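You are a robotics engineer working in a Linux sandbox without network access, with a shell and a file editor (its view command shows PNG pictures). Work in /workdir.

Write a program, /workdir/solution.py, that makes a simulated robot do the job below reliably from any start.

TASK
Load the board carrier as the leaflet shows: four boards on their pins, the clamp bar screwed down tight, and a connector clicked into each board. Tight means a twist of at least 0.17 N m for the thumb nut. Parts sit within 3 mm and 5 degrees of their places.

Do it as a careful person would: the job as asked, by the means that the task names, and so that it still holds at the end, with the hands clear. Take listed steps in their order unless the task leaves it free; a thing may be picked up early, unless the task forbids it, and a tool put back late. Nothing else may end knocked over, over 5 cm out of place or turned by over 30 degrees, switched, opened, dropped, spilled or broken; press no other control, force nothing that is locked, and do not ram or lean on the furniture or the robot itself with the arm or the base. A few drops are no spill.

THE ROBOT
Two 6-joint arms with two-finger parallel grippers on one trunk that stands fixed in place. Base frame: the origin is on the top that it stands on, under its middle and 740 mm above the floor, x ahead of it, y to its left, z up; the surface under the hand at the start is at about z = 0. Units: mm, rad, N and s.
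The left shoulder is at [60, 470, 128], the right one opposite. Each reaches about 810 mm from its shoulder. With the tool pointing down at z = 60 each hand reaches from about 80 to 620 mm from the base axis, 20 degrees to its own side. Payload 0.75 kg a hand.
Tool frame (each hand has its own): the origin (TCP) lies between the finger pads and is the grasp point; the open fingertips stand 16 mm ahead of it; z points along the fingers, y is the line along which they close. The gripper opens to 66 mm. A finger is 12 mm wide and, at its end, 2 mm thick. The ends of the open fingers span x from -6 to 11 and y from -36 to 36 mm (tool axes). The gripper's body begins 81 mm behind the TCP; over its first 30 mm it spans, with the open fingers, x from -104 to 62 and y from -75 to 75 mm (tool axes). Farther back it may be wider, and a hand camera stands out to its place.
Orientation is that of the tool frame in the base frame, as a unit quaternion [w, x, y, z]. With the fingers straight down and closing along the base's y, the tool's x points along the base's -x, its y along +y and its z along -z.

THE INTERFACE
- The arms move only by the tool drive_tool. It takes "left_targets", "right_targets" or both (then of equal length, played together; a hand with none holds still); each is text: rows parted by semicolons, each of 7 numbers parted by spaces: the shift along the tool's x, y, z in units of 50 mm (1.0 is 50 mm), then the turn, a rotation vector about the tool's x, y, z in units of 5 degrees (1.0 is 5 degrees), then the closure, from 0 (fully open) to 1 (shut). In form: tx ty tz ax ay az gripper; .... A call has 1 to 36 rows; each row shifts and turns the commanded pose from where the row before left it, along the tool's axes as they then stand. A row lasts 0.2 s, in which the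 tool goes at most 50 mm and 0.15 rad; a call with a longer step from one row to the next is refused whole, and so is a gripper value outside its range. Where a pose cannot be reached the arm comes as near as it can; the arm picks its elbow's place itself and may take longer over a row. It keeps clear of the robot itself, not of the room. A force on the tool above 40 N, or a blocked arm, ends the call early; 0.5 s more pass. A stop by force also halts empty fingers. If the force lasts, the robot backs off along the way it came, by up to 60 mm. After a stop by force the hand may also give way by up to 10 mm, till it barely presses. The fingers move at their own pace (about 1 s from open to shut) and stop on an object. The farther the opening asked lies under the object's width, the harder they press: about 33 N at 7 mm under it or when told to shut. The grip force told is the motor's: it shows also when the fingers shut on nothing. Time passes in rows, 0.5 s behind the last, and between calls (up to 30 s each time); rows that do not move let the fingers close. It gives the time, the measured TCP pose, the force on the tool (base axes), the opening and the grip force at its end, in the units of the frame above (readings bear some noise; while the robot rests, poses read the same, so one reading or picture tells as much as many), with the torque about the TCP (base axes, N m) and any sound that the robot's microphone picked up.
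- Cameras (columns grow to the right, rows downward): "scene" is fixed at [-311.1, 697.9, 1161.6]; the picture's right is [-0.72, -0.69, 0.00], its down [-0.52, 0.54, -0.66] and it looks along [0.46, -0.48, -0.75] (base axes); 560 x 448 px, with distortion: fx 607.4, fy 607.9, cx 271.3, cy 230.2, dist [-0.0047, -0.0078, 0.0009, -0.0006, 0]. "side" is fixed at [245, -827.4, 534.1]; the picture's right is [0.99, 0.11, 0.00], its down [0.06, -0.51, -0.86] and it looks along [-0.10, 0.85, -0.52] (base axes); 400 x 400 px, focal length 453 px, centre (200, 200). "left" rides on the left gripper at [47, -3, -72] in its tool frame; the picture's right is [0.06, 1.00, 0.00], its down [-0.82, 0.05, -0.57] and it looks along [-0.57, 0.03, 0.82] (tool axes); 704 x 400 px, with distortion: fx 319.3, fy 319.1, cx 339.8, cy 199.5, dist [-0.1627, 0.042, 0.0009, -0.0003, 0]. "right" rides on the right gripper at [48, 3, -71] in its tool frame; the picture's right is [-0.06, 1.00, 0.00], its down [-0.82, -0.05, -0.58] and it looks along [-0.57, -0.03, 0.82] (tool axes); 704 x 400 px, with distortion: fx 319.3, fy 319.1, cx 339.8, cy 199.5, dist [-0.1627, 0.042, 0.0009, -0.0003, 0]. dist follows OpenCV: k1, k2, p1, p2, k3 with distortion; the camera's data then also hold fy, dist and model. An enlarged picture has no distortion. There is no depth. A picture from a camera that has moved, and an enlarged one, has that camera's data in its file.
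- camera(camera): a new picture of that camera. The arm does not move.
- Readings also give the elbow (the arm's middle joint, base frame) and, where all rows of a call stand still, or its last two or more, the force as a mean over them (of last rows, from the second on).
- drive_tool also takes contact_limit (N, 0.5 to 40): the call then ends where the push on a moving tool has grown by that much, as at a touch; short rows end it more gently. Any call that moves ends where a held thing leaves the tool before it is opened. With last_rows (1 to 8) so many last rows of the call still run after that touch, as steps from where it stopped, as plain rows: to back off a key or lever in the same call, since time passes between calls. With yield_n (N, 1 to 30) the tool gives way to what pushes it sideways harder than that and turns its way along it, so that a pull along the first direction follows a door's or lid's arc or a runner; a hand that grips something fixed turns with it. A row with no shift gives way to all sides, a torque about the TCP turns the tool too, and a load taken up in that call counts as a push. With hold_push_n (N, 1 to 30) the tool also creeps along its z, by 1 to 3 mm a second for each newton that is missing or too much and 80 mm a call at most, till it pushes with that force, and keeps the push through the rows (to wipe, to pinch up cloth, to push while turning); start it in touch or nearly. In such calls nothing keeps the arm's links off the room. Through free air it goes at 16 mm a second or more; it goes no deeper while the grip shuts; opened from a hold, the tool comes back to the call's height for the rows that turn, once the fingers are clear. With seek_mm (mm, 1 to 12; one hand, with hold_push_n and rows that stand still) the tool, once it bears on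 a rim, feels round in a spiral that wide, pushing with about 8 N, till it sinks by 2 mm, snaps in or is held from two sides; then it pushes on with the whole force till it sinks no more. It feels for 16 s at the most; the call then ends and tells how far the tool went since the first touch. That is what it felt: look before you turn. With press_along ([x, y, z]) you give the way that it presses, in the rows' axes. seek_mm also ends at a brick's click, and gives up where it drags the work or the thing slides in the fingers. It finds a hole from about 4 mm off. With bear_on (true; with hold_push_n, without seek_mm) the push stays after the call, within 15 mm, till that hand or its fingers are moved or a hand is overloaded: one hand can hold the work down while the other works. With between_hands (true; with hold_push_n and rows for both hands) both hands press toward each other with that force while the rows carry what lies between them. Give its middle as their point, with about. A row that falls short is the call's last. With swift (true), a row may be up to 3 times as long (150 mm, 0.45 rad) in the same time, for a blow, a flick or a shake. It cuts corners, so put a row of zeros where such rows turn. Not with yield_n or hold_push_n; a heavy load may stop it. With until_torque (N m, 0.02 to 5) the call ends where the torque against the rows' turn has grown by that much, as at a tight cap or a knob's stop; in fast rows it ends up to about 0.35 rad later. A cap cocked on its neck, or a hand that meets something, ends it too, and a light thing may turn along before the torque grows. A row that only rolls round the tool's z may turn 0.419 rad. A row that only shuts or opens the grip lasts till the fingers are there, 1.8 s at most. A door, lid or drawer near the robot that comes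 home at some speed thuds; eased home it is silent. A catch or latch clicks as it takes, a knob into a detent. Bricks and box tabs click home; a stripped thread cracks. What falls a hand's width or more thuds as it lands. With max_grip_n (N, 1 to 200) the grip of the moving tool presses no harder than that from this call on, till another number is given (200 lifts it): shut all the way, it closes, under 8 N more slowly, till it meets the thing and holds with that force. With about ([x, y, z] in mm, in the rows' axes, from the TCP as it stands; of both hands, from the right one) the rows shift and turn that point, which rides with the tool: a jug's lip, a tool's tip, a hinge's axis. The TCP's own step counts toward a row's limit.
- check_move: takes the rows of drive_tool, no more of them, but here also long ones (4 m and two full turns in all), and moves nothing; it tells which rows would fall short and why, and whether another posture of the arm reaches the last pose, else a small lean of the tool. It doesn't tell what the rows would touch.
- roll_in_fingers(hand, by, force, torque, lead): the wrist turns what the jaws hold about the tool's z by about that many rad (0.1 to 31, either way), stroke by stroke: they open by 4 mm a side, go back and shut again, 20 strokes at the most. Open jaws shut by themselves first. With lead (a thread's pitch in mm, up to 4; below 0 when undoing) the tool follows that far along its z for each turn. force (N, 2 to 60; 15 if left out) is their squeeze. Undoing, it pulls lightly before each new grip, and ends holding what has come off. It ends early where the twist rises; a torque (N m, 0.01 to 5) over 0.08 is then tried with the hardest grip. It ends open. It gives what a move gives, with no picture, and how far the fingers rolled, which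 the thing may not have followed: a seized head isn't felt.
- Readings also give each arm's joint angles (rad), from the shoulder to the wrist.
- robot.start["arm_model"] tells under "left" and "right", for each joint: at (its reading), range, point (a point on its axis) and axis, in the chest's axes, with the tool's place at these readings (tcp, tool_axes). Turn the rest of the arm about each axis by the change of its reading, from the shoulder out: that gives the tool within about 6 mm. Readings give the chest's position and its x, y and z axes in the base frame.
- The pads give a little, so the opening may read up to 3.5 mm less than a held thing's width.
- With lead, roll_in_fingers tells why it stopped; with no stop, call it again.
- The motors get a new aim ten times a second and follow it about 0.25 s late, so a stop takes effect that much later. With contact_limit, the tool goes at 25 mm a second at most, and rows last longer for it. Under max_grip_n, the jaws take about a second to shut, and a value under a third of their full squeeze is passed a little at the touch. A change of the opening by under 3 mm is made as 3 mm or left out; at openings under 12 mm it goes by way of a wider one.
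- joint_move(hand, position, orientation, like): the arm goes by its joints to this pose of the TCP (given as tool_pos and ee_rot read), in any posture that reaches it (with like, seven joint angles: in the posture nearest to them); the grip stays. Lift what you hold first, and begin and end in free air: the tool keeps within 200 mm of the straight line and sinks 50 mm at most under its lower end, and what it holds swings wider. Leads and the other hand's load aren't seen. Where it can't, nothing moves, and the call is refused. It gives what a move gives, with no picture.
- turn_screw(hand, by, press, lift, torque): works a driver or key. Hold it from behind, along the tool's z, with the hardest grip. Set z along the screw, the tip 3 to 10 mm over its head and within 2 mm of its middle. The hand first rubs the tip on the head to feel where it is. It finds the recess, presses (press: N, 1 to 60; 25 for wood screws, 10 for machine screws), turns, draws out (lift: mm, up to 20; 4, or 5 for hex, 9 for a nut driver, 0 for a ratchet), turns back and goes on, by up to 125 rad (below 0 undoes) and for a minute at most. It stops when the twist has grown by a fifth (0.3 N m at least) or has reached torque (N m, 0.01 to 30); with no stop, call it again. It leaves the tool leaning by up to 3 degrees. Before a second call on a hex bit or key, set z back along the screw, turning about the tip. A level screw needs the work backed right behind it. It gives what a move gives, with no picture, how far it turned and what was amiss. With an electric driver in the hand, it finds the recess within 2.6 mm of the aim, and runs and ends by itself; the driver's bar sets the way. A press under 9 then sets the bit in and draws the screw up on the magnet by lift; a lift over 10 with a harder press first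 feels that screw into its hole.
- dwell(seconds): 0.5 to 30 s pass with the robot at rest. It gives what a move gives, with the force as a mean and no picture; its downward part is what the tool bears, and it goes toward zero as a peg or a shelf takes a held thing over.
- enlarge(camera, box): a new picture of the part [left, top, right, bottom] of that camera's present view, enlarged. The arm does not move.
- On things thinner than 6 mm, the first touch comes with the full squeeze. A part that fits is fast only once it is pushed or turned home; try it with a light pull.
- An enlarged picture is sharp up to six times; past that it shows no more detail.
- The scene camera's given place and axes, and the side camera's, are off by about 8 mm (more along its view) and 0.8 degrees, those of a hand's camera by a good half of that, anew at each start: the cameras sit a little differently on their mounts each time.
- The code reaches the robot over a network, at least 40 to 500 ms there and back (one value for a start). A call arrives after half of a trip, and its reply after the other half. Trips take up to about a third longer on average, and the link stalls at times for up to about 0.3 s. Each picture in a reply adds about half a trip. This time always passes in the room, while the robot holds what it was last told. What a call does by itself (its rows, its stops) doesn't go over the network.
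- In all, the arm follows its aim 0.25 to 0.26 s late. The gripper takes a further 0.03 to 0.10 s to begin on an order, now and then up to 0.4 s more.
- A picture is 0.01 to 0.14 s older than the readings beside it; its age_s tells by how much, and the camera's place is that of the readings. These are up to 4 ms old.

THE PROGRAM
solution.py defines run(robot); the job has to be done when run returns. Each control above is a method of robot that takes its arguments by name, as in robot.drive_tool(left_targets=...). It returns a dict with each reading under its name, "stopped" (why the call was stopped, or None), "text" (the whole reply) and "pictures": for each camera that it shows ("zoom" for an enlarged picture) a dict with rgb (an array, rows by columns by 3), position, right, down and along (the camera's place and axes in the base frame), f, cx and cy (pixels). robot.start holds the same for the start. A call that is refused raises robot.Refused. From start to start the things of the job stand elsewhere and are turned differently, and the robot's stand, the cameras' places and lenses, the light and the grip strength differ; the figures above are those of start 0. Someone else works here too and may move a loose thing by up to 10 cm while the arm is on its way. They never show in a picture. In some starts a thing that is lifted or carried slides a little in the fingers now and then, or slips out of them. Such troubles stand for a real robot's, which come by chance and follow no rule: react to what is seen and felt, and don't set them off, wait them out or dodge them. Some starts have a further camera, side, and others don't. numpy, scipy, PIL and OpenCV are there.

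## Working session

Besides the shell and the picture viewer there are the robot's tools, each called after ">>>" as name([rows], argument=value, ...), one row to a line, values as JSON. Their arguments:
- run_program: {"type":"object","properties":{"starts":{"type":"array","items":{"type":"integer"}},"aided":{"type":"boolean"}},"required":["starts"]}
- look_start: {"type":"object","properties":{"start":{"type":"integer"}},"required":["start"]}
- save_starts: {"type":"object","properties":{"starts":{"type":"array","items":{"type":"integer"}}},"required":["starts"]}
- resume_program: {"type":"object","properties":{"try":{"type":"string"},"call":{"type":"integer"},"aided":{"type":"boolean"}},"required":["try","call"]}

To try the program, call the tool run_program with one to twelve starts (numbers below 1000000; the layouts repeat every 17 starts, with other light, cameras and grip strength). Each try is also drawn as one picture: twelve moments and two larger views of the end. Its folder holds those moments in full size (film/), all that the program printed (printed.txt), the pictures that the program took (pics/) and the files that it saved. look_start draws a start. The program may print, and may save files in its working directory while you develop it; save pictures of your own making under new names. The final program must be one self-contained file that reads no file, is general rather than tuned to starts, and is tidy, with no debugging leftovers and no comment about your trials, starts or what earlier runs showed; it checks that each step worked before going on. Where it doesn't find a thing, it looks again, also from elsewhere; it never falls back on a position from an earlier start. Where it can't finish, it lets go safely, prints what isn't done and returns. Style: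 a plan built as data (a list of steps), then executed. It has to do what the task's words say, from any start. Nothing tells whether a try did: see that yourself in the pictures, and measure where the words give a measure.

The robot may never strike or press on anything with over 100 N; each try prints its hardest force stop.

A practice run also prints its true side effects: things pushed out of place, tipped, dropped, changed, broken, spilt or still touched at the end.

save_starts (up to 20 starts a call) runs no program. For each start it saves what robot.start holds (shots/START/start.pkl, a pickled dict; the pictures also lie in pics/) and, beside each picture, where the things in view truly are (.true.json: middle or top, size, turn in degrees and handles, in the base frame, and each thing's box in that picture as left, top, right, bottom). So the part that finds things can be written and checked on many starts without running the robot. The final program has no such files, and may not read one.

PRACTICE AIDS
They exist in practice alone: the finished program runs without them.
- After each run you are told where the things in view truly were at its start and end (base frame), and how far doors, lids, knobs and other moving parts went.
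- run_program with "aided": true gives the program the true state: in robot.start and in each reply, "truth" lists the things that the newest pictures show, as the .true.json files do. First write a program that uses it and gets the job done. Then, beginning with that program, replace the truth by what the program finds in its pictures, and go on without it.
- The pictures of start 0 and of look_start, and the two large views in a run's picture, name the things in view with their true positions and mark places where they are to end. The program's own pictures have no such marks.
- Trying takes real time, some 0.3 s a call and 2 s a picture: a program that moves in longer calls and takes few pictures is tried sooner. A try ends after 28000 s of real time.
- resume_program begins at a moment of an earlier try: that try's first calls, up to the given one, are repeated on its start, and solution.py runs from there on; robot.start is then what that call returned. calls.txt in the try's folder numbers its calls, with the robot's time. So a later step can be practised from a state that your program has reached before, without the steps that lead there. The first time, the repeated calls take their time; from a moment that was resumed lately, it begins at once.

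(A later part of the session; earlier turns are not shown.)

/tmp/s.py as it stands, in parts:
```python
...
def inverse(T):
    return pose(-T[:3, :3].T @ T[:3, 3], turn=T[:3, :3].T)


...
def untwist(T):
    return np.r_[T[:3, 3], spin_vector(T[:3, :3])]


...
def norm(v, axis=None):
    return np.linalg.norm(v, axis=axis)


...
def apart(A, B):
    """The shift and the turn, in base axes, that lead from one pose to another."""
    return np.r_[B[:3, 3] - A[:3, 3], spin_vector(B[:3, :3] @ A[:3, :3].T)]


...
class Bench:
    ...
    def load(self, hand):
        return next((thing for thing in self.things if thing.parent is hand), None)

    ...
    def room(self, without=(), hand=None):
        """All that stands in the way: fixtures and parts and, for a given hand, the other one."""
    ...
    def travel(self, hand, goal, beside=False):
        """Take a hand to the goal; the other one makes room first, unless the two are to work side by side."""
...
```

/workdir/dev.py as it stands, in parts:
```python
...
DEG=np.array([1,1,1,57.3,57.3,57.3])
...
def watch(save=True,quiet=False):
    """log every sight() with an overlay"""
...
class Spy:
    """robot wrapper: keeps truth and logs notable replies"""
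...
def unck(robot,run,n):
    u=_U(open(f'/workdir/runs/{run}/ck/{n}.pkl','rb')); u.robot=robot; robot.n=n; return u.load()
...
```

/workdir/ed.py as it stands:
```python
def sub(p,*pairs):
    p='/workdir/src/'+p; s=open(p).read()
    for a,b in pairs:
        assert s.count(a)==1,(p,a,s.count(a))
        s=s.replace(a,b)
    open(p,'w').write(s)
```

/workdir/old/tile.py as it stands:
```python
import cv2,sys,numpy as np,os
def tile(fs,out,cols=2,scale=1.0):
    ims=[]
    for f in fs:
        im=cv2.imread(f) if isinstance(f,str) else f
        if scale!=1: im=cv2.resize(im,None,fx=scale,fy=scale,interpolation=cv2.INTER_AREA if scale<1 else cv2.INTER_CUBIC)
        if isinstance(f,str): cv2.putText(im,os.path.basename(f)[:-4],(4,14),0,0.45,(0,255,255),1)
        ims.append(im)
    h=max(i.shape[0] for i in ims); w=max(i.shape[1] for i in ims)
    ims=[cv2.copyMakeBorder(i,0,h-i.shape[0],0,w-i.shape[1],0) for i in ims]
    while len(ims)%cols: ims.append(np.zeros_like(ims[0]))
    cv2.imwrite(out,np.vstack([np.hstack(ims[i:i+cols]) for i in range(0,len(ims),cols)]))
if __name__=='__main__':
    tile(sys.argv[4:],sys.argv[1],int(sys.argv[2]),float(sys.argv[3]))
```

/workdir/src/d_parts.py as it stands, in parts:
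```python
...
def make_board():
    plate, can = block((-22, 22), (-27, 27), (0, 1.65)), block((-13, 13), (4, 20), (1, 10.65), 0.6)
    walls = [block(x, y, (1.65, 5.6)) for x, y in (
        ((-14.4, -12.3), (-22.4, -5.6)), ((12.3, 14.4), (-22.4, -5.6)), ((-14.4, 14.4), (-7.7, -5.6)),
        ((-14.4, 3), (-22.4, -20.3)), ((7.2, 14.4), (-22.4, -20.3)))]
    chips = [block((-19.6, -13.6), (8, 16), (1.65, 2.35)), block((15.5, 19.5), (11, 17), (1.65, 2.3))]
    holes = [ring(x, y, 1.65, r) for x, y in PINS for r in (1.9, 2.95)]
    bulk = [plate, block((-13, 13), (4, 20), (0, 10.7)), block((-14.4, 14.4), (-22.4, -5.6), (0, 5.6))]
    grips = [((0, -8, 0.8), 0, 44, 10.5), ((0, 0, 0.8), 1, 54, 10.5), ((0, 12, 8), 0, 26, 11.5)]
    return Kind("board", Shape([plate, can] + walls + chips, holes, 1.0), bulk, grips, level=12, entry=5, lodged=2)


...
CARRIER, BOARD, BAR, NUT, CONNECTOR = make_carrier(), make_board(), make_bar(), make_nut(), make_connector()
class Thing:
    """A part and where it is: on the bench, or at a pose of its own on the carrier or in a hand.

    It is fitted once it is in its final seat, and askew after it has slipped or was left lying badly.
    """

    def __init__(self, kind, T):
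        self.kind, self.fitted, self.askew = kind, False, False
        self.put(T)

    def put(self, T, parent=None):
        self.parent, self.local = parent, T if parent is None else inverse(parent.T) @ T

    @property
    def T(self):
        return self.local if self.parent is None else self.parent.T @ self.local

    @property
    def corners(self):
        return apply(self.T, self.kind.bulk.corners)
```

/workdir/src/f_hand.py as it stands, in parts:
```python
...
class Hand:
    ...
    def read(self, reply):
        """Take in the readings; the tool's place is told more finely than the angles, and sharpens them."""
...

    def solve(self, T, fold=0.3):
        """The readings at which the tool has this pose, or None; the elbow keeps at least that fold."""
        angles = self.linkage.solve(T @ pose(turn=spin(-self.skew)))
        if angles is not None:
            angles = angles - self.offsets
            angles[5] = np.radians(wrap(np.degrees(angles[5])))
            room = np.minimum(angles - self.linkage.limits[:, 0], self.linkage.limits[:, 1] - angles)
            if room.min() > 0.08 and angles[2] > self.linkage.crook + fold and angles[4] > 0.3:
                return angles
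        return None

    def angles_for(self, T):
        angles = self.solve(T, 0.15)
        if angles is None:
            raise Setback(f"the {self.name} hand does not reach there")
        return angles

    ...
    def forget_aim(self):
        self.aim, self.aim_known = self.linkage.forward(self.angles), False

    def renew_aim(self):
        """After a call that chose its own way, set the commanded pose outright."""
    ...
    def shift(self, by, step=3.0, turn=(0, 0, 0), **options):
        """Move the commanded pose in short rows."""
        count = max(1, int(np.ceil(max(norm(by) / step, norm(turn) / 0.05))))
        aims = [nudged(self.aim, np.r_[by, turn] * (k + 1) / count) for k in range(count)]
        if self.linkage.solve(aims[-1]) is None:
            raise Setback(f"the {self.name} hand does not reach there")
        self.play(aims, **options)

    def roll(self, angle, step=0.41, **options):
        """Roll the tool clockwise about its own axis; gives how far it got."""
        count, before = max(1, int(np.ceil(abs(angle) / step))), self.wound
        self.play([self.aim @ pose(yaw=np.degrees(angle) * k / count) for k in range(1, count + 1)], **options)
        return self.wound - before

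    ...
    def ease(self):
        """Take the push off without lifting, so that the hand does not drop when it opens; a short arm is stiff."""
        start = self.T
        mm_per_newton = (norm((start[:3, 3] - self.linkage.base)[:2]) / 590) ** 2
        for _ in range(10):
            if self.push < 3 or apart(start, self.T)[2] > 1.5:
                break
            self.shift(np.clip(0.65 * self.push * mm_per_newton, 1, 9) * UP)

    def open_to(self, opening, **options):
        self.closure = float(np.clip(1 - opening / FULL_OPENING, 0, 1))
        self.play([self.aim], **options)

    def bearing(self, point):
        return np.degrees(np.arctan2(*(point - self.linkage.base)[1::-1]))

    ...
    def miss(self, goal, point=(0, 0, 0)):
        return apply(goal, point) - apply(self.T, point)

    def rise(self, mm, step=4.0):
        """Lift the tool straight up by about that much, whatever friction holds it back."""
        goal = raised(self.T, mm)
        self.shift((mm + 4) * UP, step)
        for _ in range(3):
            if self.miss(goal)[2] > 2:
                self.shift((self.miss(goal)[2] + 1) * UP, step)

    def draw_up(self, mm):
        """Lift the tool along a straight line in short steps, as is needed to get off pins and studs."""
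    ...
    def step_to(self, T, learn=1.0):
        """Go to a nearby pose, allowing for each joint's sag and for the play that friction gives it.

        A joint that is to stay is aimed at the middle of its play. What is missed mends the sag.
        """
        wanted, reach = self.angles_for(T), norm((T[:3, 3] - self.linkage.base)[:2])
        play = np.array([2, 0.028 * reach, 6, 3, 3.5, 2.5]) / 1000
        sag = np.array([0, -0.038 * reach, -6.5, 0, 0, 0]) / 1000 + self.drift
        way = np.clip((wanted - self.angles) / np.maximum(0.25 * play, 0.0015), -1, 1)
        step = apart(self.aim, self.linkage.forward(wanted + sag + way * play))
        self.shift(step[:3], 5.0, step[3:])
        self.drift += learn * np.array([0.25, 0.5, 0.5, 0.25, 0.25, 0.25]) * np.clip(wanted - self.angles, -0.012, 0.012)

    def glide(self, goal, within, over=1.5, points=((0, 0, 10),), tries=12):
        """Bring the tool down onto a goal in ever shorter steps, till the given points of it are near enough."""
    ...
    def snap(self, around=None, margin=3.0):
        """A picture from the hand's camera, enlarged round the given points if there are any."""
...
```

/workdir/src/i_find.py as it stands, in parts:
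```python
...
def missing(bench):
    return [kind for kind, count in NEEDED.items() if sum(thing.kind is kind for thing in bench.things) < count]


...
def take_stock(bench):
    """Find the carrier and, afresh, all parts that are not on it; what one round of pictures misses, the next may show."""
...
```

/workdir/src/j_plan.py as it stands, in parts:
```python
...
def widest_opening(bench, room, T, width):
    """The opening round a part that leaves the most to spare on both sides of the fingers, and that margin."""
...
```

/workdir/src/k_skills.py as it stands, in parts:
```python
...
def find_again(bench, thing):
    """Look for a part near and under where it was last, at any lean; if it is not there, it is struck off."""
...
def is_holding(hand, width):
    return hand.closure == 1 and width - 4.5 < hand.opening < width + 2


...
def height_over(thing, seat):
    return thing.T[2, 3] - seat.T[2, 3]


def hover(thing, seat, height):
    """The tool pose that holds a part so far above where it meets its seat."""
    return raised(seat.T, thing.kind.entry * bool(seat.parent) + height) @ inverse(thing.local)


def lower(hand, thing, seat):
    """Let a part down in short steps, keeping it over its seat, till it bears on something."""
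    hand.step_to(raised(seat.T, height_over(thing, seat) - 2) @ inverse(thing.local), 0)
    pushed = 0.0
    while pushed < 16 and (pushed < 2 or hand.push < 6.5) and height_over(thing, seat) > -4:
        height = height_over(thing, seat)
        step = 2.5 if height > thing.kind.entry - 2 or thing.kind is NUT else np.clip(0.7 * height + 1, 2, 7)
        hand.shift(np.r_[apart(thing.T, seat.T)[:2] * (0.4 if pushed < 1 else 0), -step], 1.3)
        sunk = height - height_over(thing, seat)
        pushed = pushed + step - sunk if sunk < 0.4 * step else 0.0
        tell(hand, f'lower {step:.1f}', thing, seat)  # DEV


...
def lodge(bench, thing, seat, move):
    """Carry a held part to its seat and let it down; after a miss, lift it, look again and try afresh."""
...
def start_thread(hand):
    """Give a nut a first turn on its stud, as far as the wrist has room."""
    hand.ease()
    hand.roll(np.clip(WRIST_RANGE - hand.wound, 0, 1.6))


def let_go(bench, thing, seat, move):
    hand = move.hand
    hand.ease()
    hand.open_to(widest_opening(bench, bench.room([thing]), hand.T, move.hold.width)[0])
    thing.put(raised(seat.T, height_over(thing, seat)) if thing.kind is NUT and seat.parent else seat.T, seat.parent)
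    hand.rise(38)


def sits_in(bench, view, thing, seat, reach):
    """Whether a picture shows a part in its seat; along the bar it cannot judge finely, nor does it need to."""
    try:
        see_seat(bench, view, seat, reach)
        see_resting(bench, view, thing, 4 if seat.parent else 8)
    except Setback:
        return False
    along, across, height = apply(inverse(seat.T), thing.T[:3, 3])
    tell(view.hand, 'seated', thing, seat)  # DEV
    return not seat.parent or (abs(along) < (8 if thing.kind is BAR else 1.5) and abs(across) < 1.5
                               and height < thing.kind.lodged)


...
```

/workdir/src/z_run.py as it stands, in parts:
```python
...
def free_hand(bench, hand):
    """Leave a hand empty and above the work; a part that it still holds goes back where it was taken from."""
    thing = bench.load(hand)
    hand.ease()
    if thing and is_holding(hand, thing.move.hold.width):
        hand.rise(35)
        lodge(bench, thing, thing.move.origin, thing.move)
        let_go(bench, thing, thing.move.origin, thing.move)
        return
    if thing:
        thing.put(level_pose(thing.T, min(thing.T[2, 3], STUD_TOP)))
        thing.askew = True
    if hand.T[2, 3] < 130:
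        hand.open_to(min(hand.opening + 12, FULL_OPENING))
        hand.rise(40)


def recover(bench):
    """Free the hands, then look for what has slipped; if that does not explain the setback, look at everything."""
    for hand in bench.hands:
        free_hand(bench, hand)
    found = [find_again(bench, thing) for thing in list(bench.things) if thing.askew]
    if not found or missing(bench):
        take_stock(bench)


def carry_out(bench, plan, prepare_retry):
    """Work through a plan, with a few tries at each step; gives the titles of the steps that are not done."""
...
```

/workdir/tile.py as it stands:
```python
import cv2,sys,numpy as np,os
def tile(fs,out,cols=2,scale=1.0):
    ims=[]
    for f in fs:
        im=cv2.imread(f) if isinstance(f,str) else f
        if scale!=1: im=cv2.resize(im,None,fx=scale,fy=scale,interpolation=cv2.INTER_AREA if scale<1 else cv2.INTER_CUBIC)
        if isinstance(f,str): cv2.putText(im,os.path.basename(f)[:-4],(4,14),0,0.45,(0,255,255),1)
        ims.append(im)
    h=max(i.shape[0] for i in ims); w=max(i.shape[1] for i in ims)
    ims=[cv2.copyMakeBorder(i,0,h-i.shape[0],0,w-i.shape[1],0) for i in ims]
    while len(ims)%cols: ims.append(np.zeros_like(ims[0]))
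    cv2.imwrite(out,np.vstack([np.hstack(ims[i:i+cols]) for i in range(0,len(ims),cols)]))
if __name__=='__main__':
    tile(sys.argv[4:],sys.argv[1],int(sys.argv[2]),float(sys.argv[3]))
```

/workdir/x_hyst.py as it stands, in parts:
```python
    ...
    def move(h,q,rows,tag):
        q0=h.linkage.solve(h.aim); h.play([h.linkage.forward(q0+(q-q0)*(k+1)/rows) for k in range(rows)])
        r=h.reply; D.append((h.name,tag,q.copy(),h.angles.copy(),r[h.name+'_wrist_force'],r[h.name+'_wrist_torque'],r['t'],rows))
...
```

```bash
cd /workdir; grep -n "" runs/037_start49/log.txt | sed -n '/CK .* board 4 on its pins/,/done: board 4/p' | grep -vE "inspect|sight_car" | cut -c1-200 | head -60
```

```text
120:CK 188 board 4 on its pins
121:== board left 54 0 0.8 True 188
122: 77 see_resti l board f=0.69 L=843 at [278.4 248.3  11.6] yaw -101.4 tilt 0.5 d [ 0.3 -0.5 -0.4 -0.4  0.3 -0. ] 0.1s
123: 78 see_resti l board f=0.66 L=830 at [278.1 249.   11.5] yaw -101.4 tilt 0.3 d [-0.2  0.8 -0.1 -0.3  0.1  0.1] 0.1s
124: 79 see_held l board f=0.62 L=776 at [149.2  40.5  57.7] yaw 134.2 tilt 0.4 d [-0.3 -0.1 -0.  -0.   0.4  0.4] 0.1s
125: 80 see_resti l carri f=0.67 L=590 at [210.  -24.6  -1.1] yaw 134.0 tilt 0.4 d [-0.9  0.3 -1.1 -0.2  0.4  0.5] 0.2s
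126: 81 see_held l board f=0.60 L=776 at [148.7  40.   45.8] yaw 134.0 tilt 0.4 d [ 0.  -0.   0.   0.  -0.1 -0. ] 0.1s
127: 82 see_resti l carri f=0.64 L=487 at [210.  -24.5  -1.3] yaw 134.1 tilt 0.5 d [-0.   0.1 -1.3 -0.2  0.4  0.1] 0.2s
128:      lined t 377.4 [-0.54 -0.09  7.79  0.04  0.08  0.12] F [-0.4, -0.2, -0.7] M [0.12, 0.05, 0.0] open 52.8
129:      lower 2.5 t 379.7 [ 1.21 -1.01  5.43 -0.38 -0.13 -0.03] F [-0.2, -1.9, 9.3] M [0.28, 0.02, 0.0] open 52.8
130:      lower 2.5 t 380.9 [ 1.19 -1.1   5.41 -0.61 -0.18 -0.03] F [0.5, -2.3, 12.5] M [0.27, -0.05, -0.02] open 52.8
131:      stands t 380.9 [ 1.19 -1.1   5.41 -0.61 -0.18 -0.03] F [0.5, -2.3, 12.5] M [0.27, -0.05, -0.02] open 52.8
132:   [214] drive_tool {'hold_push_n': 6, 'seek_mm': 3} stopped=None {'t': 399.9, 'the left tool went since the first touch': [0.2, -0.1, -0.2]}
133:      sought t 399.9 [ 0.9  -0.24  0.23  0.61 -0.31  0.21] F [-4.3, -0.5, 8.5] M [0.01, 0.16, -0.15] open 52.8
134: 83 see_held l board f=0.60 L=776 at [148.5  40.1  31.7] yaw 134.3 tilt 0.6 d [-0.   0.   0.5  0.1  0.2  0.1] 0.1s
135: 84 see_resti l carri f=0.69 L=462 at [210.1 -24.8  -0.9] yaw 134.0 tilt 0.4 d [ 0.1 -0.3 -0.9 -0.3  0.3 -0.1] 0.2s
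136:      looked t 399.9 [ 0.72 -0.09  0.5   0.71  0.02  0.38] F [-4.3, -0.5, 8.5] M [0.01, 0.16, -0.15] open 52.8
137: 85 see_resti l carri f=0.36 L=1480 at [209.2 -24.7  -1.9] yaw 134.0 tilt 0.5 d [-0.8  0.1 -1.9 -0.2  0.5  0. ] 0.3s
138: 86 see_resti l board f=0.19 L=818 at [146.8  45.   33. ] yaw 128.2 tilt 0.1 d [-0.2  4.8  2.4 -0.1 -0.  -5.8] 0.1s
139: 87 see_resti l carri f=0.45 L=3323 at [210.6 -26.1  -1.2] yaw 134.1 tilt 1.3 d [ 1.4 -1.4 -1.2 -0.8  1.   0.1] 0.3s
140: 88 see_resti l board f=0.25 L=879 at [149.   42.2  31.6] yaw 126.2 tilt 0.2 d [ 0.5  3.2  0.5 -0.1  0.1 -7.9] 0.1s
141: 89 see_resti l carri f=0.43 L=2635 at [211.9 -25.5   0.3] yaw 134.3 tilt 1.1 d [ 1.3  0.6  0.3 -0.9 -0.7  0.2] 0.3s
142: 90 see_resti l board f=0.19 L=897 at [149.8  42.6  31.8] yaw 128.5 tilt 0.0 d [ 1.2  3.2  1.1  0.   0.  -5.8] 0.1s
143:setback at 'board 4 on its pins': the board does not sit in its place
144:   TRACE check_seated:265 < carry:279 < install:291 < carry_out:69
145:   TRUTH [('d carrier', [207.0, -26.0, 31.0], 135.0, [0.0, 63.0]), ('sor board', [186.0, -4.0, 37.0], 134.0, [32.0, 43.0]), ('sor board', [228.0, -48.0, 37.0], 135.0, [32.0, 43.0]), ('sor board', 
146: 91 see_resti l carri f=0.52 L=3021 at [210.8 -26.1  -0.3] yaw 134.1 tilt 1.7 d [-1.  -0.6 -0.3 -1.6  0.6 -0.2] 0.3s
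147: 92 find_agai l board f=0.55 L=839 at [148.2  45.6  35.3] yaw 121.3 tilt 7.7 d [-0.4  6.2 -0.3  6.6  3.9  7. ] 0.2s
148: 93 confirm l board f=0.72 L=829 at [148.1  45.6  35.4] yaw 121.5 tilt 8.2 d [-0.1 -0.1  0.2  0.7  0.   0.2] 0.1s
149:CK 229 board 4 on its pins
150:== board right 54 0 1.0 True 229
151: 94 see_resti r carri f=0.65 L=757 at [208.7 -26.8  -2.1] yaw 134.0 tilt 0.2 d [-2.1 -0.7 -2.1  0.2 -0.  -0.1] 0.2s
152: 95 see_resti r board f=0.75 L=834 at [146.1  43.6  33.7] yaw 121.5 tilt 9.2 d [ 0.4 -0.3 -1.4 -0.9  1.1  0.1] 0.1s
153: 96 see_resti r board f=0.75 L=795 at [145.9  43.7  33.8] yaw 121.4 tilt 9.1 d [-0.2  0.1  0.1 -0.  -0.1 -0.1] 0.1s
154: 97 see_held r board f=0.64 L=749 at [146.   37.7  58.6] yaw 133.4 tilt 0.8 d [-0.6 -0.1  0.7 -0.4  0.1 -0.2] 0.1s
155: 98 see_resti r carri f=0.66 L=786 at [208.6 -26.7  -0.7] yaw 133.8 tilt 0.3 d [-0.1  0.1 -0.7  0.1 -0.3 -0.2] 0.2s
156: 99 see_held r board f=0.64 L=774 at [146.1  38.5  48.9] yaw 133.9 tilt 0.2 d [-0. -0. -0.  0.  0.  0.] 0.1s
157:100 see_resti r carri f=0.62 L=785 at [208.3 -26.4  -2. ] yaw 134.2 tilt 0.3 d [-0.3  0.3 -2.   0.   0.3  0.3] 0.2s
158:      lined t 469.4 [-0.38  0.39  7.64 -0.02 -0.03 -0.21] F [-1.6, -8.4, 0.1] M [0.14, -0.07, 0.04] open 52.8
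159:      lower 2.5 t 471.7 [0.36 1.05 6.08 0.24 0.08 0.35] F [0.3, 3.5, 1.3] M [-0.16, -0.05, 0.04] open 52.8
160:      lower 2.5 t 473.0 [0.08 1.41 5.33 0.44 0.06 0.38] F [0.4, 5.3, 3.4] M [-0.19, -0.12, 0.0] open 52.8
161:      lower 2.5 t 474.2 [0.08 1.56 5.26 0.69 0.02 0.39] F [0.7, 4.9, 9.4] M [-0.21, -0.24, -0.01] open 52.8
162:      stands t 474.2 [0.08 1.56 5.26 0.69 0.02 0.39] F [0.7, 4.9, 9.4] M [-0.21, -0.24, -0.01] open 52.8
163:   [260] drive_tool {'hold_push_n': 6, 'seek_mm': 3} stopped=stopped in row 2 (right hand): it sank and bears again, or is held from two sides; the commanded pose is now the measured one {'t': 491
164:      sought t 491.7 [-0.27 -0.06 -0.66 -0.85  0.68  0.29] F [-0.4, -4.2, 0.1] M [0.19, -0.02, -0.01] open 52.8
165:101 see_held r board f=0.65 L=767 at [145.8  37.9  30.7] yaw 134.0 tilt 0.3 d [ 0.2 -0.1  0.9  1.  -0.7 -0.4] 0.1s
166:102 see_resti r carri f=0.57 L=607 at [208.7 -26.6  -2.1] yaw 134.2 tilt 0.3 d [ 0.4 -0.2 -2.1  0.1  0.2  0. ] 0.2s
167:      looked t 491.7 [-0.37  0.07  0.27  0.02  0.03 -0.16] F [-0.4, -4.2, 0.1] M [0.19, -0.02, -0.01] open 52.8
168:103 see_resti r carri f=0.64 L=1642 at [208.5 -26.5  -2.1] yaw 134.1 tilt 0.1 d [-0.2  0.1 -2.1  0.1  0.1 -0.1] 0.3s
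169:104 see_resti r board f=0.70 L=843 at [146.   38.   30.5] yaw 134.0 tilt 0.5 d [-0.  -0.   0.3  0.4  0.2 -0.1] 0.1s
170:      seated t 497.9 [-0.   -0.04  0.33  0.31  0.12 -0.11] F [-0.3, 0.7, -3.5] M [0.18, 0.04, -0.01] open 59.8
171:done: board 4 on its pins
```

```bash
cd /workdir; sed -n '212,224p' runs/037_start49/calls.txt; cat > solution.py <<'EOF'
import sys; sys.path.insert(0,'/workdir'); import dev
from dev import *
def run(robot):
    sys.stdout=open('log.txt','w',buffering=1)
    r=Spy(robot); 
    import pickle
    b,plan=unck(r,'037_start49',188)
    h=b.hands[0]; h.closure=1.0
    h.read(robot.dwell(seconds=0.5)); h.forget_aim()
    T0=h.T
    def show(tag):
        bd=min((t for t in r.truth if 'sensor board' in t['name']),key=lambda t:norm(np.array(t['centre'][:2])-[145,39]))
        print(tag,(untwist(inverse(T0)@h.T)*DEG).round(2),h.reply['left_wrist_force'],h.opening,bd['centre'],bd['yaw'],bd['foot_top_z'])
    h.ease(); show('eased')
    h.open_to(60); show('opened')
    h.snap()
    for k in range(6):
        h.shift(3*UP,4); show('up')
    h.snap()
EOF
```

```text
212 380.9 s drive_tool
213 382.2 s drive_tool
214 399.9 s drive_tool
215 400.2 s enlarge
216 401.9 s drive_tool
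217 403.0 s drive_tool
218 406.0 s drive_tool
219 407.3 s drive_tool
220 407.6 s enlarge
221 409.1 s joint_move
222 416.9 s drive_tool
223 417.1 s enlarge
224 421.4 s drive_tool
```

>>> resume_program(try="037_start49", call=215, aided=true)

```text
start 49: the program ran to its end; ended at 412 s after 12 calls; force stops 0; side effects: carrier board3 is still touched; picture: runs/038_start49/film.png
truly, at the start (base frame, mm): board carrier middle [207.0, -26.0, 31.0], turned 135.0 degrees; sensor board middle [190.0, 262.0, 17.0], turned -98.0 degrees; sensor board middle [178.0, 189.0, 17.0], turned -103.0 degrees; sensor board middle [273.0, 248.0, 17.0], turned -101.0 degrees; sensor board middle [260.0, 175.0, 17.0], turned -97.0 degrees; clamp bar middle [405.0, 57.0, 17.0], turned -96.0 degrees; sensor connector middle [340.0, -211.0, 19.0], turned 140.0 degrees; sensor connector middle [189.0, -248.0, 19.0], turned 177.0 degrees; sensor connector middle [398.0, -269.0, 19.0], turned -83.0 degrees; sensor connector middle [446.0, -165.0, 19.0], turned -128.0 degrees; thumb nut middle [213.0, -300.0, 7.0], turned 82.0 degrees; thumb nut middle [309.0, -365.0, 7.0], turned -12.0 degrees; bar rest middle [405.0, 57.0, 6.0], turned -96.0 degrees; board rest middle [225.0, 218.0, 6.0], turned -100.0 degrees; carrier leaflet middle [615.0, 32.0, 133.0], turned -90.0 degrees
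truly, at the end (base frame, mm): board carrier middle [207.0, -26.0, 31.0], turned 135.0 degrees; sensor board middle [186.0, -4.0, 37.0], turned 134.0 degrees; sensor board middle [228.0, -48.0, 37.0], turned 135.0 degrees; sensor board middle [144.0, 41.0, 42.0], turned 132.0 degrees; sensor board middle [270.0, -90.0, 37.0], turned 135.0 degrees; clamp bar middle [405.0, 57.0, 17.0], turned -96.0 degrees; sensor connector middle [340.0, -211.0, 19.0], turned 140.0 degrees; sensor connector middle [189.0, -248.0, 19.0], turned 177.0 degrees; sensor connector middle [398.0, -269.0, 19.0], turned -83.0 degrees; sensor connector middle [446.0, -165.0, 19.0], turned -128.0 degrees; thumb nut middle [213.0, -300.0, 7.0], turned 82.0 degrees; thumb nut middle [309.0, -365.0, 7.0], turned -12.0 degrees; board rest middle [225.0, 219.0, 6.0], turned -100.0 degrees; bar rest middle [405.0, 57.0, 6.0], turned -96.0 degrees
```

```bash
cd /workdir; cat runs/038_start49/log.txt | cut -c1-200; ls runs/038_start49/pics; python3 tile.py v/a.png 2 1 $(ls runs/038_start49/pics/*.png | tail -2)
```

```text
eased [-0.05 -0.06 -0.08  0.   -0.    0.11] [-2.9, -3.4, 1.4] 52.8 [144.0, 38.0, 38.0] 135.0 [32.0, 43.0]
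opened [ 2.14 -3.47  0.01  0.08  0.04 -0.1 ] [-3.7, -3.4, 0.6] 60.5 [144.0, 38.0, 37.0] 135.0 [32.0, 43.0]
up [ 1.74 -3.72 -0.09  0.17 -0.1  -0.21] [-2.8, -4.4, -2.3] 60.7 [144.0, 39.0, 37.0] 135.0 [32.0, 43.0]
up [ 1.29 -3.58 -0.55  0.26 -0.19 -0.38] [-3.0, -6.7, -3.4] 60.9 [144.0, 39.0, 38.0] 135.0 [32.0, 43.0]
up [ 1.17 -3.62 -2.04  0.37 -0.37 -0.37] [-2.3, -6.8, -3.7] 60.9 [144.0, 39.0, 38.0] 135.0 [32.0, 45.0]
up [ 1.25 -3.59 -3.97  0.44 -0.48 -0.38] [-1.3, -8.4, -5.1] 60.9 [144.0, 39.0, 39.0] 135.0 [32.0, 46.0]
up [ 1.03 -3.85 -7.6   0.45 -0.48 -0.45] [-3.3, -5.0, -2.1] 60.7 [144.0, 40.0, 41.0] 134.0 [32.0, 50.0]
up [ -0.74  -4.64 -10.44   0.64  -0.79  -0.02] [-3.0, -4.9, -2.0] 60.5 [144.0, 41.0, 42.0] 132.0 [32.0, 53.0]
253_zoom.json
253_zoom.png
259_left.json
259_left.png
266_left.json
266_left.png
```

View /workdir/v/a.png

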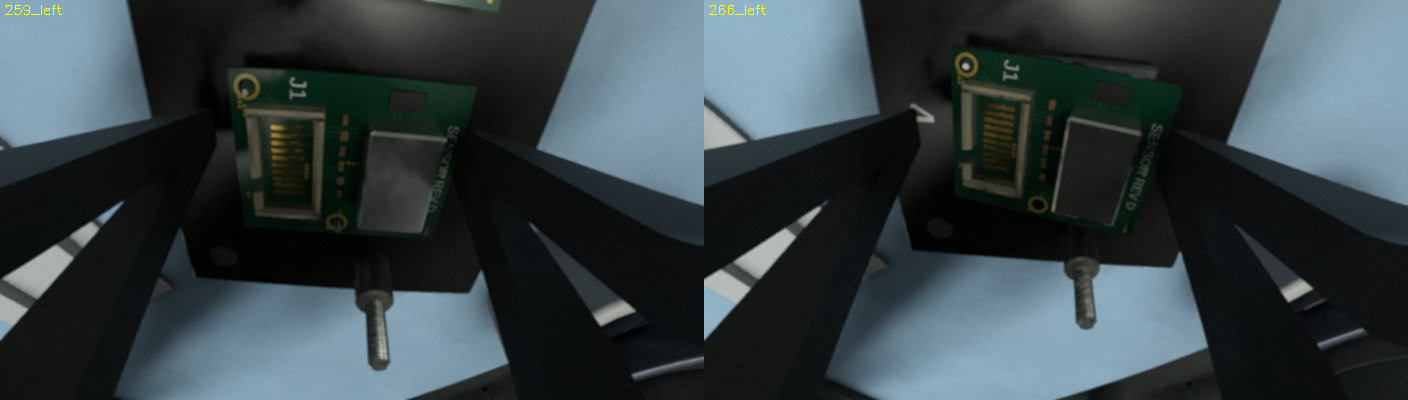

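```bash
cd /workdir; cp -r src old/src_037; cat ed.py; python3 - <<'EOF'
from ed import sub
sub('f_hand.py',
('''    def solve(self, T, fold=0.3):
        """The readings''','''    @property
    def reach(self):
        return norm((self.T[:3, 3] - self.linkage.base)[:2])

    @property
    def softness(self):
        """About how many mm the arm gives for each newton from below; a short arm is stiff."""
        return (self.reach / 590) ** 2

    def solve(self, T, fold=0.3):
        """The readings'''),
('''        """Take the push off without lifting, so that the hand does not drop when it opens; a short arm is stiff."""
        start = self.T
        mm_per_newton = (norm((start[:3, 3] - self.linkage.base)[:2]) / 590) ** 2
''','''        """Take the push off without lifting, so that the hand does not drop when it opens."""
        start = self.T
'''),
('0.65 * self.push * mm_per_newton','0.65 * self.push * self.softness'),
('''    def bearing(self, point):''','''    def release(self, opening):
        """Slacken the arm before the fingers open, lest it spring aside and leave one of them against the part."""
        self.ease()
        self.renew_aim()
        held = self.T
        self.step_to(held, 0)
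        print('      slack', apart(held, self.T)[:3].round(1), end='')  # DEV
        self.open_to(opening)
        print(' opened', apart(held, self.T)[:3].round(1))  # DEV
        if norm(self.miss(held)[:2]) > 1.2:
            self.step_to(held, 0)

    def bearing(self, point):'''),
('''        wanted, reach = self.angles_for(T), norm((T[:3, 3] - self.linkage.base)[:2])
        play = np.array([2, 0.028 * reach, 6, 3, 3.5, 2.5]) / 1000
        sag = np.array([0, -0.038 * reach, -6.5, 0, 0, 0]) / 1000 + self.drift
''','''        wanted = self.angles_for(T)
        play = np.array([2, 0.028 * self.reach, 6, 3, 3.5, 2.5]) / 1000
        sag = np.array([0, -0.038 * self.reach, -6.5, 0, 0, 0]) / 1000 + self.drift
'''))
sub('k_skills.py',
('''    pushed = 0.0
    while pushed < 16 and (pushed < 2 or hand.push < 6.5) and height_over(thing, seat) > -4:
        height = height_over(thing, seat)
        step = 2.5 if height > thing.kind.entry - 2 or thing.kind is NUT else np.clip(0.7 * height + 1, 2, 7)
''','''    pushed, longest = 0.0, np.clip(10 * hand.softness, 2, 7)
    while pushed < 16 and hand.push < (14 if pushed < 2 else 6.5) and height_over(thing, seat) > -4:
        height = height_over(thing, seat)
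        step = 2.5 if height > thing.kind.entry - 2 or thing.kind is NUT else np.clip(0.7 * height + 1, 2, longest)
'''),
('''    hand.ease()
    hand.open_to(widest_opening(bench, bench.room([thing]), hand.T, move.hold.width)[0])
''','''    hand.release(widest_opening(bench, bench.room([thing]), hand.T, move.hold.width)[0])
'''),
('''def sits_in(''','''def put_back(bench, thing, move):
    """Lay a held part down by feel where it was taken from; that also rights one which has swung in the fingers."""
    hand, kind = move.hand, thing.kind
    hand.draw_up(kind.entry + 2 - height_over(thing, move.target))
    hand.rise(35)
    bench.travel(hand, hover(thing, move.origin, 21 + kind.sag))
    hand.glide(hover(thing, move.origin, kind.sag), 1.5, 3)
    lower(hand, thing, move.origin)
    let_go(bench, thing, move.origin, move)


def sits_in('''))
sub('d_parts.py',('grips, level=12, entry=5, lodged=2)','grips,\n                level=12, entry=5, lodged=2, sag=22)'))
EOF
```

```text
def sub(p,*pairs):
    p='/workdir/src/'+p; s=open(p).read()
    for a,b in pairs:
        assert s.count(a)==1,(p,a,s.count(a))
        s=s.replace(a,b)
    open(p,'w').write(s)
```

```bash
cd /workdir; python3 - <<'EOF'
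from ed import sub
sub('k_skills.py',
('''    hand.draw_up(kind.entry + 2 - height_over(thing, move.target))
    hand.rise(35)
''','''    if hand.T[2, 3] < 80:
        hand.draw_up(kind.entry)
        hand.rise(25)
'''),
('''    hand.roll(np.clip(WRIST_RANGE - hand.wound, 0, 1.6))''','''    hand.roll(np.clip(WRIST_RANGE - hand.wound, 0, 1.6), until_torque=0.15)'''))
sub('z_run.py',
('''    """Leave a hand empty and above the work; a part that it still holds goes back where it was taken from."""
    thing = bench.load(hand)
    hand.ease()
    if thing and is_holding(hand, thing.move.hold.width):
        hand.rise(35)
        lodge(bench, thing, thing.move.origin, thing.move)
        let_go(bench, thing, thing.move.origin, thing.move)
        return
''','''    """Leave a hand empty and above the work; a part that it still holds goes back where it was taken from."""
    thing = bench.load(hand)
    hand.ease()
    if thing and is_holding(hand, thing.move.hold.width):
        put_back(bench, thing, thing.move)
        thing.askew = True
        return
'''),
('''    """Free the hands, then look for what has slipped; if that does not explain the setback, look at everything."""
    for hand in bench.hands:
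        free_hand(bench, hand)
    found = [find_again(bench, thing) for thing in list(bench.things) if thing.askew]
    if not found or missing(bench):
        take_stock(bench)
''','''    """Free the hands and look for the parts that they left; unless a mishap with one is the reason, look at everything."""
    held = [thing for thing in map(bench.load, bench.hands) if thing and is_holding(thing.parent, thing.move.hold.width)]
    for hand in bench.hands:
        free_hand(bench, hand)
    found = [find_again(bench, thing) for thing in list(bench.things) if thing.askew]
    if held or not found or missing(bench):
        take_stock(bench)
'''))
EOF
cat > solution.py <<'EOF'
import sys; sys.path.insert(0,'/workdir'); import dev
from dev import *
def run(robot):
    sys.stdout=open('log.txt','w',buffering=1); watch()
    b,plan=unck(Spy(robot),'037_start47',172)
    print(carry_out(b,plan[:3],recover))
EOF
```

```text
(no output)
```

>>> resume_program(try="037_start47", call=172, aided=true)

```text
start 47: the program ran to its end; ended at 1682 s after 476 calls; force stops 0; side effects: none; picture: runs/039_start47/film.png
truly, at the start (base frame, mm): board carrier middle [290.0, -24.0, 31.0], turned 77.0 degrees; sensor board middle [222.0, 326.0, 17.0], turned -89.0 degrees; sensor board middle [221.0, 252.0, 17.0], turned -94.0 degrees; sensor board middle [306.0, 324.0, 17.0], turned -92.0 degrees; sensor board middle [305.0, 250.0, 17.0], turned -88.0 degrees; clamp bar middle [438.0, 27.0, 17.0], turned -93.0 degrees; sensor connector middle [141.0, -338.0, 19.0], turned -165.0 degrees; sensor connector middle [459.0, -228.0, 19.0], turned -61.0 degrees; sensor connector middle [372.0, -240.0, 19.0], turned 178.0 degrees; sensor connector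 middle [244.0, -255.0, 19.0], turned 115.0 degrees; thumb nut middle [441.0, -274.0, 7.0], turned -171.0 degrees; thumb nut middle [408.0, -365.0, 7.0], turned 94.0 degrees; bar rest middle [438.0, 27.0, 6.0], turned -93.0 degrees; carrier leaflet middle [582.0, 72.0, 133.0], turned -88.0 degrees; board rest middle [264.0, 288.0, 6.0], turned -91.0 degrees
truly, at the end (base frame, mm): board carrier middle [290.0, -24.0, 31.0], turned 77.0 degrees; sensor board middle [222.0, 326.0, 17.0], turned -89.0 degrees; sensor board middle [269.0, -111.0, 37.0], turned 77.0 degrees; sensor board middle [283.0, 298.0, 15.0], turned -134.0 degrees; sensor board middle [283.0, -52.0, 37.0], turned 77.0 degrees; clamp bar middle [438.0, 27.0, 17.0], turned -93.0 degrees; sensor connector middle [141.0, -338.0, 19.0], turned -165.0 degrees; sensor connector middle [459.0, -228.0, 19.0], turned -61.0 degrees; sensor connector middle [372.0, -240.0, 19.0], turned 178.0 degrees; sensor connector middle [244.0, -255.0, 19.0], turned 115.0 degrees; thumb nut middle [441.0, -274.0, 7.0], turned -171.0 degrees; thumb nut middle [408.0, -365.0, 7.0], turned 94.0 degrees; board rest middle [263.0, 288.0, 6.0], turned -91.0 degrees; red scrap tray middle [315.0, 460.0, 15.0], turned -90.0 degrees; scorched sensor plug middle [414.0, 630.0, 19.0], turned -84.0 degrees; bar rest middle [438.0, 27.0, 6.0], turned -93.0 degrees
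```

```bash
cd /workdir; grep -vE "inspect|sight_car|lower |^CK" runs/039_start47/log.txt | cut -c1-250 | head -90
```

```text
== board left 44 0 0.3 True 172
  0 see_resti l board f=0.77 L=813 at [304.8 325.1  12.2] yaw -92.0 tilt 0.0 d [ 0.1  0.5  0.2  0.  -0.   0.1] 0.1s
  1 see_resti l board f=0.80 L=805 at [304.4 325.5  12.7] yaw -92.1 tilt 0.3 d [-0.4  0.4  0.5  0.2  0.1 -0.1] 0.1s
   [186] drive_tool {} stopped=stopped in row 2 (left hand): the held thing left the tool; the commanded pose is now the measured one {'t': 413.3, 'stopped in row 2 (left hand)': 'the held thing left the tool; the commanded pose is now the measured o
setback at 'board 3 on its pins': the left hand was stopped: stopped in row 2 (left hand): the held thing left the tool; the commanded pose is now the measured one
   TRACE play:86 < shift:110 < rise:167 < pick:152 < carry:282 < install:302 < carry_out:69
   TRUTH [('d carrier', [290.0, -24.0, 31.0], 77.0, [0.0, 63.0]), ('sor board', [222.0, 326.0, 17.0], -89.0, [12.0, 23.0]), ('sor board', [269.0, -111.0, 37.0], 77.0, [32.0, 43.0]), ('sor board', [283.0, 298.0, 15.0], -134.0, [4.0, 25.0]), ('sor boar
  2 find_agai l board f=0.21 L=876 at [288.6 298.8  -2.1] yaw -114.9 tilt 1.8 d [-11.6 -28.1 -56.4  -0.5   1.7  -2.4] 0.3s
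  3 find_agai l board f=0.17 L=913 at [280.9 298.6  20.2] yaw -114.7 tilt 3.5 d [-19.3 -28.3 -34.1  -2.7  -2.2  -2.2] 0.3s
  4 find_agai l board f=0.21 L=697 at [286.3 295.4  -0.1] yaw -112.3 tilt 1.4 d [-13.9 -31.5 -54.5   0.4   1.4   0.2] 0.3s
  8 confirm l board f=0.38 L=845 at [281.6 298.9   9.6] yaw -139.7 tilt 1.0 d [ 0.2 -0.7 -1.   0.6 -0.3  0.2] 0.1s
 10 confirm l board f=0.30 L=894 at [315.2 655.8  11.1] yaw 0.7 tilt 1.4 d [ 0.  -0.1 -1.   0.7  0.1  0.1] 0.1s
 12 confirm l bar f=0.94 L=845 at [440.1  29.2  11.8] yaw 87.4 tilt 0.2 d [-0.1  0.  -0.2  0.   0.1  0. ] 0.1s
 14 confirm r nut f=0.73 L=136 at [ 407.8 -363.5   -0.4] yaw -1.7 tilt 0.2 d [ 0.  -0.   0.2  0.  -0.1 -0.1] 0.0s
 17 confirm r nut f=0.75 L=136 at [ 440.4 -273.5   -0. ] yaw 0.7 tilt 0.2 d [-0.2 -0.2  0.2 -0.  -0.1  0.1] 0.0s
 21 confirm r conne f=0.66 L=291 at [ 459.3 -227.8    1.7] yaw -60.1 tilt 0.7 d [-0.1 -0.1 -0.1  0.1  0.   0. ] 0.1s
 24 confirm r conne f=0.57 L=263 at [ 143.2 -340.    -1.6] yaw -164.9 tilt 0.6 d [ 0.4  0.3 -0.6 -0.  -0.5 -0.2] 0.1s
 27 confirm l conne f=0.63 L=322 at [410.6 629.6   1. ] yaw -83.3 tilt 0.4 d [ 0.  -0.   0.6 -0.1  0.  -0.1] 0.1s
 30 confirm r conne f=0.54 L=291 at [ 371.2 -241.     1.1] yaw 178.0 tilt 0.7 d [ 0.1 -0.   0.2 -0.2 -0.3 -0.2] 0.0s
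 33 confirm r conne f=0.59 L=306 at [ 242.8 -256.1   -0.9] yaw 115.4 tilt 0.6 d [ 0.1  0.1  0.3 -0.1 -0.1 -0. ] 0.1s
 35 confirm l board f=0.41 L=845 at [281.3 299.3  10.3] yaw -139.5 tilt 1.2 d [ 0.1 -0.4 -0.1  0.4 -0.3  0.2] 0.1s
missing ['board']
setback at 'board 3 on its pins': no board was found
   TRACE next_leg:117 < install:299 < carry_out:69
   TRUTH [('d carrier', [290.0, -24.0, 31.0], 77.0, [0.0, 63.0]), ('sor board', [222.0, 326.0, 17.0], -89.0, [12.0, 23.0]), ('sor board', [269.0, -111.0, 37.0], 77.0, [32.0, 43.0]), ('sor board', [283.0, 298.0, 15.0], -134.0, [4.0, 25.0]), ('sor boar
 39 confirm l board f=0.40 L=845 at [281.5 299.6  10.1] yaw -139.5 tilt 1.1 d [ 0.3 -0.3 -0.5  0.6 -0.4  0.3] 0.1s
 41 confirm l board f=0.32 L=866 at [314.2 659.7  14.5] yaw -179.5 tilt 1.8 d [-0.5 -0.3 -0.   0.2  0.8  0. ] 0.1s
 43 confirm l bar f=0.94 L=828 at [439.9  29.2  11.9] yaw 87.4 tilt 0.2 d [-0.1  0.  -0.2  0.1  0.1  0. ] 0.1s
 45 confirm r nut f=0.73 L=138 at [ 407.5 -363.    -0.8] yaw -1.7 tilt 0.0 d [ 0.1 -0.   0.2  0.  -0.1 -0.2] 0.0s
 48 confirm r nut f=0.73 L=136 at [ 440.5 -273.2   -0.2] yaw 0.8 tilt 0.1 d [-0.1 -0.1 -0.1 -0.  -0.1  0.1] 0.0s
 52 confirm r conne f=0.67 L=291 at [ 459.4 -227.7    1.9] yaw -60.2 tilt 0.6 d [-0.1 -0.1  0.1  0.1 -0.  -0.1] 0.1s
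 55 confirm r conne f=0.55 L=263 at [ 143.  -340.3   -1.7] yaw -165.0 tilt 0.6 d [ 0.2  0.2 -0.3 -0.  -0.1 -0.1] 0.1s
 58 confirm l conne f=0.65 L=323 at [410.8 629.3   1.3] yaw -83.3 tilt 0.5 d [-0.  -0.   0.6 -0.1  0.1 -0.2] 0.1s
 61 confirm r conne f=0.55 L=293 at [ 370.8 -241.5    0.4] yaw 178.0 tilt 0.8 d [-0.1 -0.1 -0.  -0.1 -0.2 -0.1] 0.1s
 64 confirm r conne f=0.59 L=306 at [ 243.  -256.2   -0.9] yaw 115.5 tilt 0.7 d [ 0.2  0.1  0.1  0.  -0.   0.1] 0.1s
 66 confirm l board f=0.38 L=845 at [281.5 299.1  10.7] yaw -139.6 tilt 0.7 d [ 0.  -0.6 -0.2  0.2 -0.3  0.1] 0.1s
missing ['board']
setback at 'board 3 on its pins': no board was found
   TRACE next_leg:117 < install:299 < carry_out:69
   TRUTH [('d carrier', [290.0, -24.0, 31.0], 77.0, [0.0, 63.0]), ('sor board', [222.0, 326.0, 17.0], -89.0, [12.0, 23.0]), ('sor board', [269.0, -111.0, 37.0], 77.0, [32.0, 43.0]), ('sor board', [283.0, 298.0, 15.0], -134.0, [4.0, 25.0]), ('sor boar
 70 confirm l board f=0.39 L=844 at [281.9 299.3  10.1] yaw -139.5 tilt 1.4 d [ 0.3 -0.3 -0.5  0.6 -0.4  0.3] 0.1s
 72 confirm l board f=0.28 L=880 at [314.9 668.2   9.8] yaw -179.7 tilt 0.3 d [-0.1 -0.1 -0.5 -0.3  0.2 -0. ] 0.1s
 74 confirm l bar f=0.94 L=844 at [440.4  28.9  12. ] yaw 87.4 tilt 0.2 d [-0.   0.1 -0.2  0.   0.1  0. ] 0.1s
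 76 confirm r nut f=0.75 L=138 at [ 407.8 -363.    -0.4] yaw -0.6 tilt 0.0 d [ 0.2 -0.   0.2 -0.  -0.1 -0.1] 0.0s
 79 confirm r nut f=0.73 L=136 at [ 440.2 -273.3   -0.3] yaw 0.7 tilt 0.1 d [-0.1 -0.1 -0.1  0.  -0.   0.1] 0.0s
 83 confirm r conne f=0.67 L=284 at [ 459.7 -227.7    1.7] yaw -60.3 tilt 0.7 d [-0.2 -0.1  0.1  0.2 -0.   0.1] 0.0s
 86 confirm r conne f=0.56 L=263 at [ 143.1 -339.8   -1.9] yaw -165.0 tilt 0.6 d [ 0.3  0.3 -0.5  0.  -0.3 -0. ] 0.1s
 89 confirm l conne f=0.64 L=322 at [410.4 629.4   0.7] yaw -83.3 tilt 0.5 d [ 0.1 -0.   0.4 -0.1  0.1 -0.2] 0.1s
 92 confirm r conne f=0.54 L=293 at [ 371.1 -241.4    0.8] yaw 178.0 tilt 0.8 d [ 0.1  0.   0.2 -0.1 -0.1 -0.1] 0.1s
 95 confirm r conne f=0.59 L=306 at [ 242.8 -256.1   -0.9] yaw 115.4 tilt 0.6 d [ 0.2  0.1  0.  -0.  -0.  -0. ] 0.1s
 97 confirm l board f=0.40 L=845 at [281.5 299.2  10.3] yaw -139.6 tilt 1.2 d [ 0.3 -0.3 -0.4  0.5 -0.5  0.3] 0.1s
missing ['board']
setback at 'board 3 on its pins': no board was found
   TRACE next_leg:117 < install:299 < carry_out:69
   TRUTH [('d carrier', [290.0, -24.0, 31.0], 77.0, [0.0, 63.0]), ('sor board', [222.0, 326.0, 17.0], -89.0, [12.0, 23.0]), ('sor board', [269.0, -111.0, 37.0], 77.0, [32.0, 43.0]), ('sor board', [283.0, 298.0, 15.0], -134.0, [4.0, 25.0]), ('sor boar
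101 confirm l board f=0.39 L=847 at [282.1 298.7   8.7] yaw -139.4 tilt 1.4 d [-0.2 -0.9 -1.   0.9 -0.7  0.5] 0.1s
103 confirm l board f=0.29 L=895 at [315.3 655.8  11.3] yaw 0.4 tilt 0.6 d [-0.  -0.1 -0.7  0.3 -0.  -0. ] 0.1s
105 confirm l bar f=0.94 L=848 at [439.9  29.9  12. ] yaw 87.3 tilt 0.3 d [-0.  -0.1 -0.   0.1  0.1  0.1] 0.1s
107 confirm r nut f=0.74 L=138 at [ 407.4 -363.3   -0.4] yaw -0.2 tilt 0.1 d [ 0.1 -0.   0.3  0.1 -0.1 -0.1] 0.0s
110 confirm r nut f=0.73 L=135 at [ 440.4 -273.7   -0.3] yaw 0.6 tilt 0.1 d [-0.2 -0.2  0.1 -0.  -0.1  0.1] 0.0s
114 confirm r conne f=0.65 L=282 at [ 459.4 -227.9    1.9] yaw -60.2 tilt 0.6 d [-0.1 -0.  -0.   0.2  0.   0.1] 0.1s
117 confirm r conne f=0.56 L=264 at [ 143.7 -339.6   -1.7] yaw -164.9 tilt 0.7 d [ 0.2  0.3 -0.3  0.1 -0.3  0. ] 0.1s
120 confirm l conne f=0.64 L=322 at [410.3 629.4   0.8] yaw -83.2 tilt 0.5 d [-0.  -0.   0.4 -0.1  0.1 -0.1] 0.1s
123 confirm r conne f=0.59 L=306 at [ 242.5 -256.4   -1.3] yaw 115.4 tilt 0.5 d [ 0.1  0.  -0.1 -0.2 -0.  -0.1] 0.1s
126 confirm r conne f=0.55 L=298 at [ 370.9 -241.4    0.6] yaw 177.9 tilt 0.7 d [-0.1 -0.2 -0.3 -0.2 -0.3 -0.2] 0.1s
128 confirm l board f=0.39 L=845 at [281.4 299.1  10.1] yaw -139.6 tilt 0.8 d [ 0.  -0.6 -0.5  0.3 -0.3  0.2] 0.1s
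missing ['board']
setback at 'board 3 on its pins': no board was found
   TRACE next_leg:117 < install:299 < carry_out:69
   TRUTH [('d carrier', [290.0, -24.0, 31.0], 77.0, [0.0, 63.0]), ('sor board', [222.0, 326.0, 17.0], -89.0, [12.0, 23.0]), ('sor board', [269.0, -111.0, 37.0], 77.0, [32.0, 43.0]), ('sor board', [283.0, 298.0, 15.0], -134.0, [4.0, 25.0]), ('sor boar
132 confirm l board f=0.40 L=846 at [281.4 299.4  10.4] yaw -139.5 tilt 0.9 d [ 0.2 -0.3 -0.1  0.3 -0.3  0.1] 0.1s
134 confirm l board f=0.32 L=893 at [314.8 656.1  11.3] yaw 0.7 tilt 1.7 d [-0.1 -0.2 -0.7  0.5  0.4  0. ] 0.1s
136 confirm l bar f=0.93 L=850 at [440.1  29.2  11.8] yaw 87.4 tilt 0.2 d [-0.1  0.1 -0.1  0.   0.1  0. ] 0.1s
138 confirm r nut f=0.73 L=138 at [ 408.3 -363.     0.5] yaw -0.6 tilt 0.2 d [ 0.1 -0.1  0.5 -0.1 -0.1 -0.1] 0.0s
141 confirm r nut f=0.73 L=137 at [ 440.4 -273.4   -0.2] yaw 1.7 tilt 0.1 d [-0.2 -0.2  0.   0.  -0.   0.1] 0.0s
145 confirm r conne f=0.66 L=281 at [ 459.4 -227.9    1.7] yaw -60.2 tilt 0.6 d [-0.1 -0.  -0.2  0.2  0.   0. ] 0.1s
148 confirm r conne f=0.56 L=261 at [ 142.9 -340.    -1.5] yaw -164.9 tilt 0.6 d [ 0.3  0.3 -0.5  0.  -0.3  0. ] 0.1s
151 confirm l conne f=0.63 L=321 at [410.6 629.4   0.8] yaw -83.2 tilt 0.4 d [ 0.1 -0.   0.5 -0.1  0.1 -0.2] 0.1s
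154 confirm r conne f=0.54 L=297 at [ 370.5 -241.6    0.7] yaw 178.0 tilt 0.6 d [ 0.1 -0.1 -0.2 -0.2 -0.3 -0.2] 0.0s
157 confirm r conne f=0.60 L=305 at [ 242.9 -255.8   -1.2] yaw 115.4 tilt 0.6 d [ 0.2  0.1  0.1 -0.1 -0.1  0. ] 0.0s
159 confirm l board f=0.40 L=846 at [281.1 298.9  10.7] yaw -139.4 tilt 1.2 d [-0.1 -0.5 -0.1  0.5 -0.4  0.2] 0.1s
missing ['board']
setback at 'board 3 on its pins': no board was found
   TRACE next_leg:117 < install:299 < carry_out:69
   TRUTH [('d carrier', [290.0, -24.0, 31.0], 77.0, [0.0, 63.0]), ('sor board', [222.0, 326.0, 17.0], -89.0, [12.0, 23.0]), ('sor board', [269.0, -111.0, 37.0], 77.0, [32.0, 43.0]), ('sor board', [283.0, 298.0, 15.0], -134.0, [4.0, 25.0]), ('sor boar
['board 3 on its pins', 'board 4 on its pins', 'clamp bar on the studs']
```

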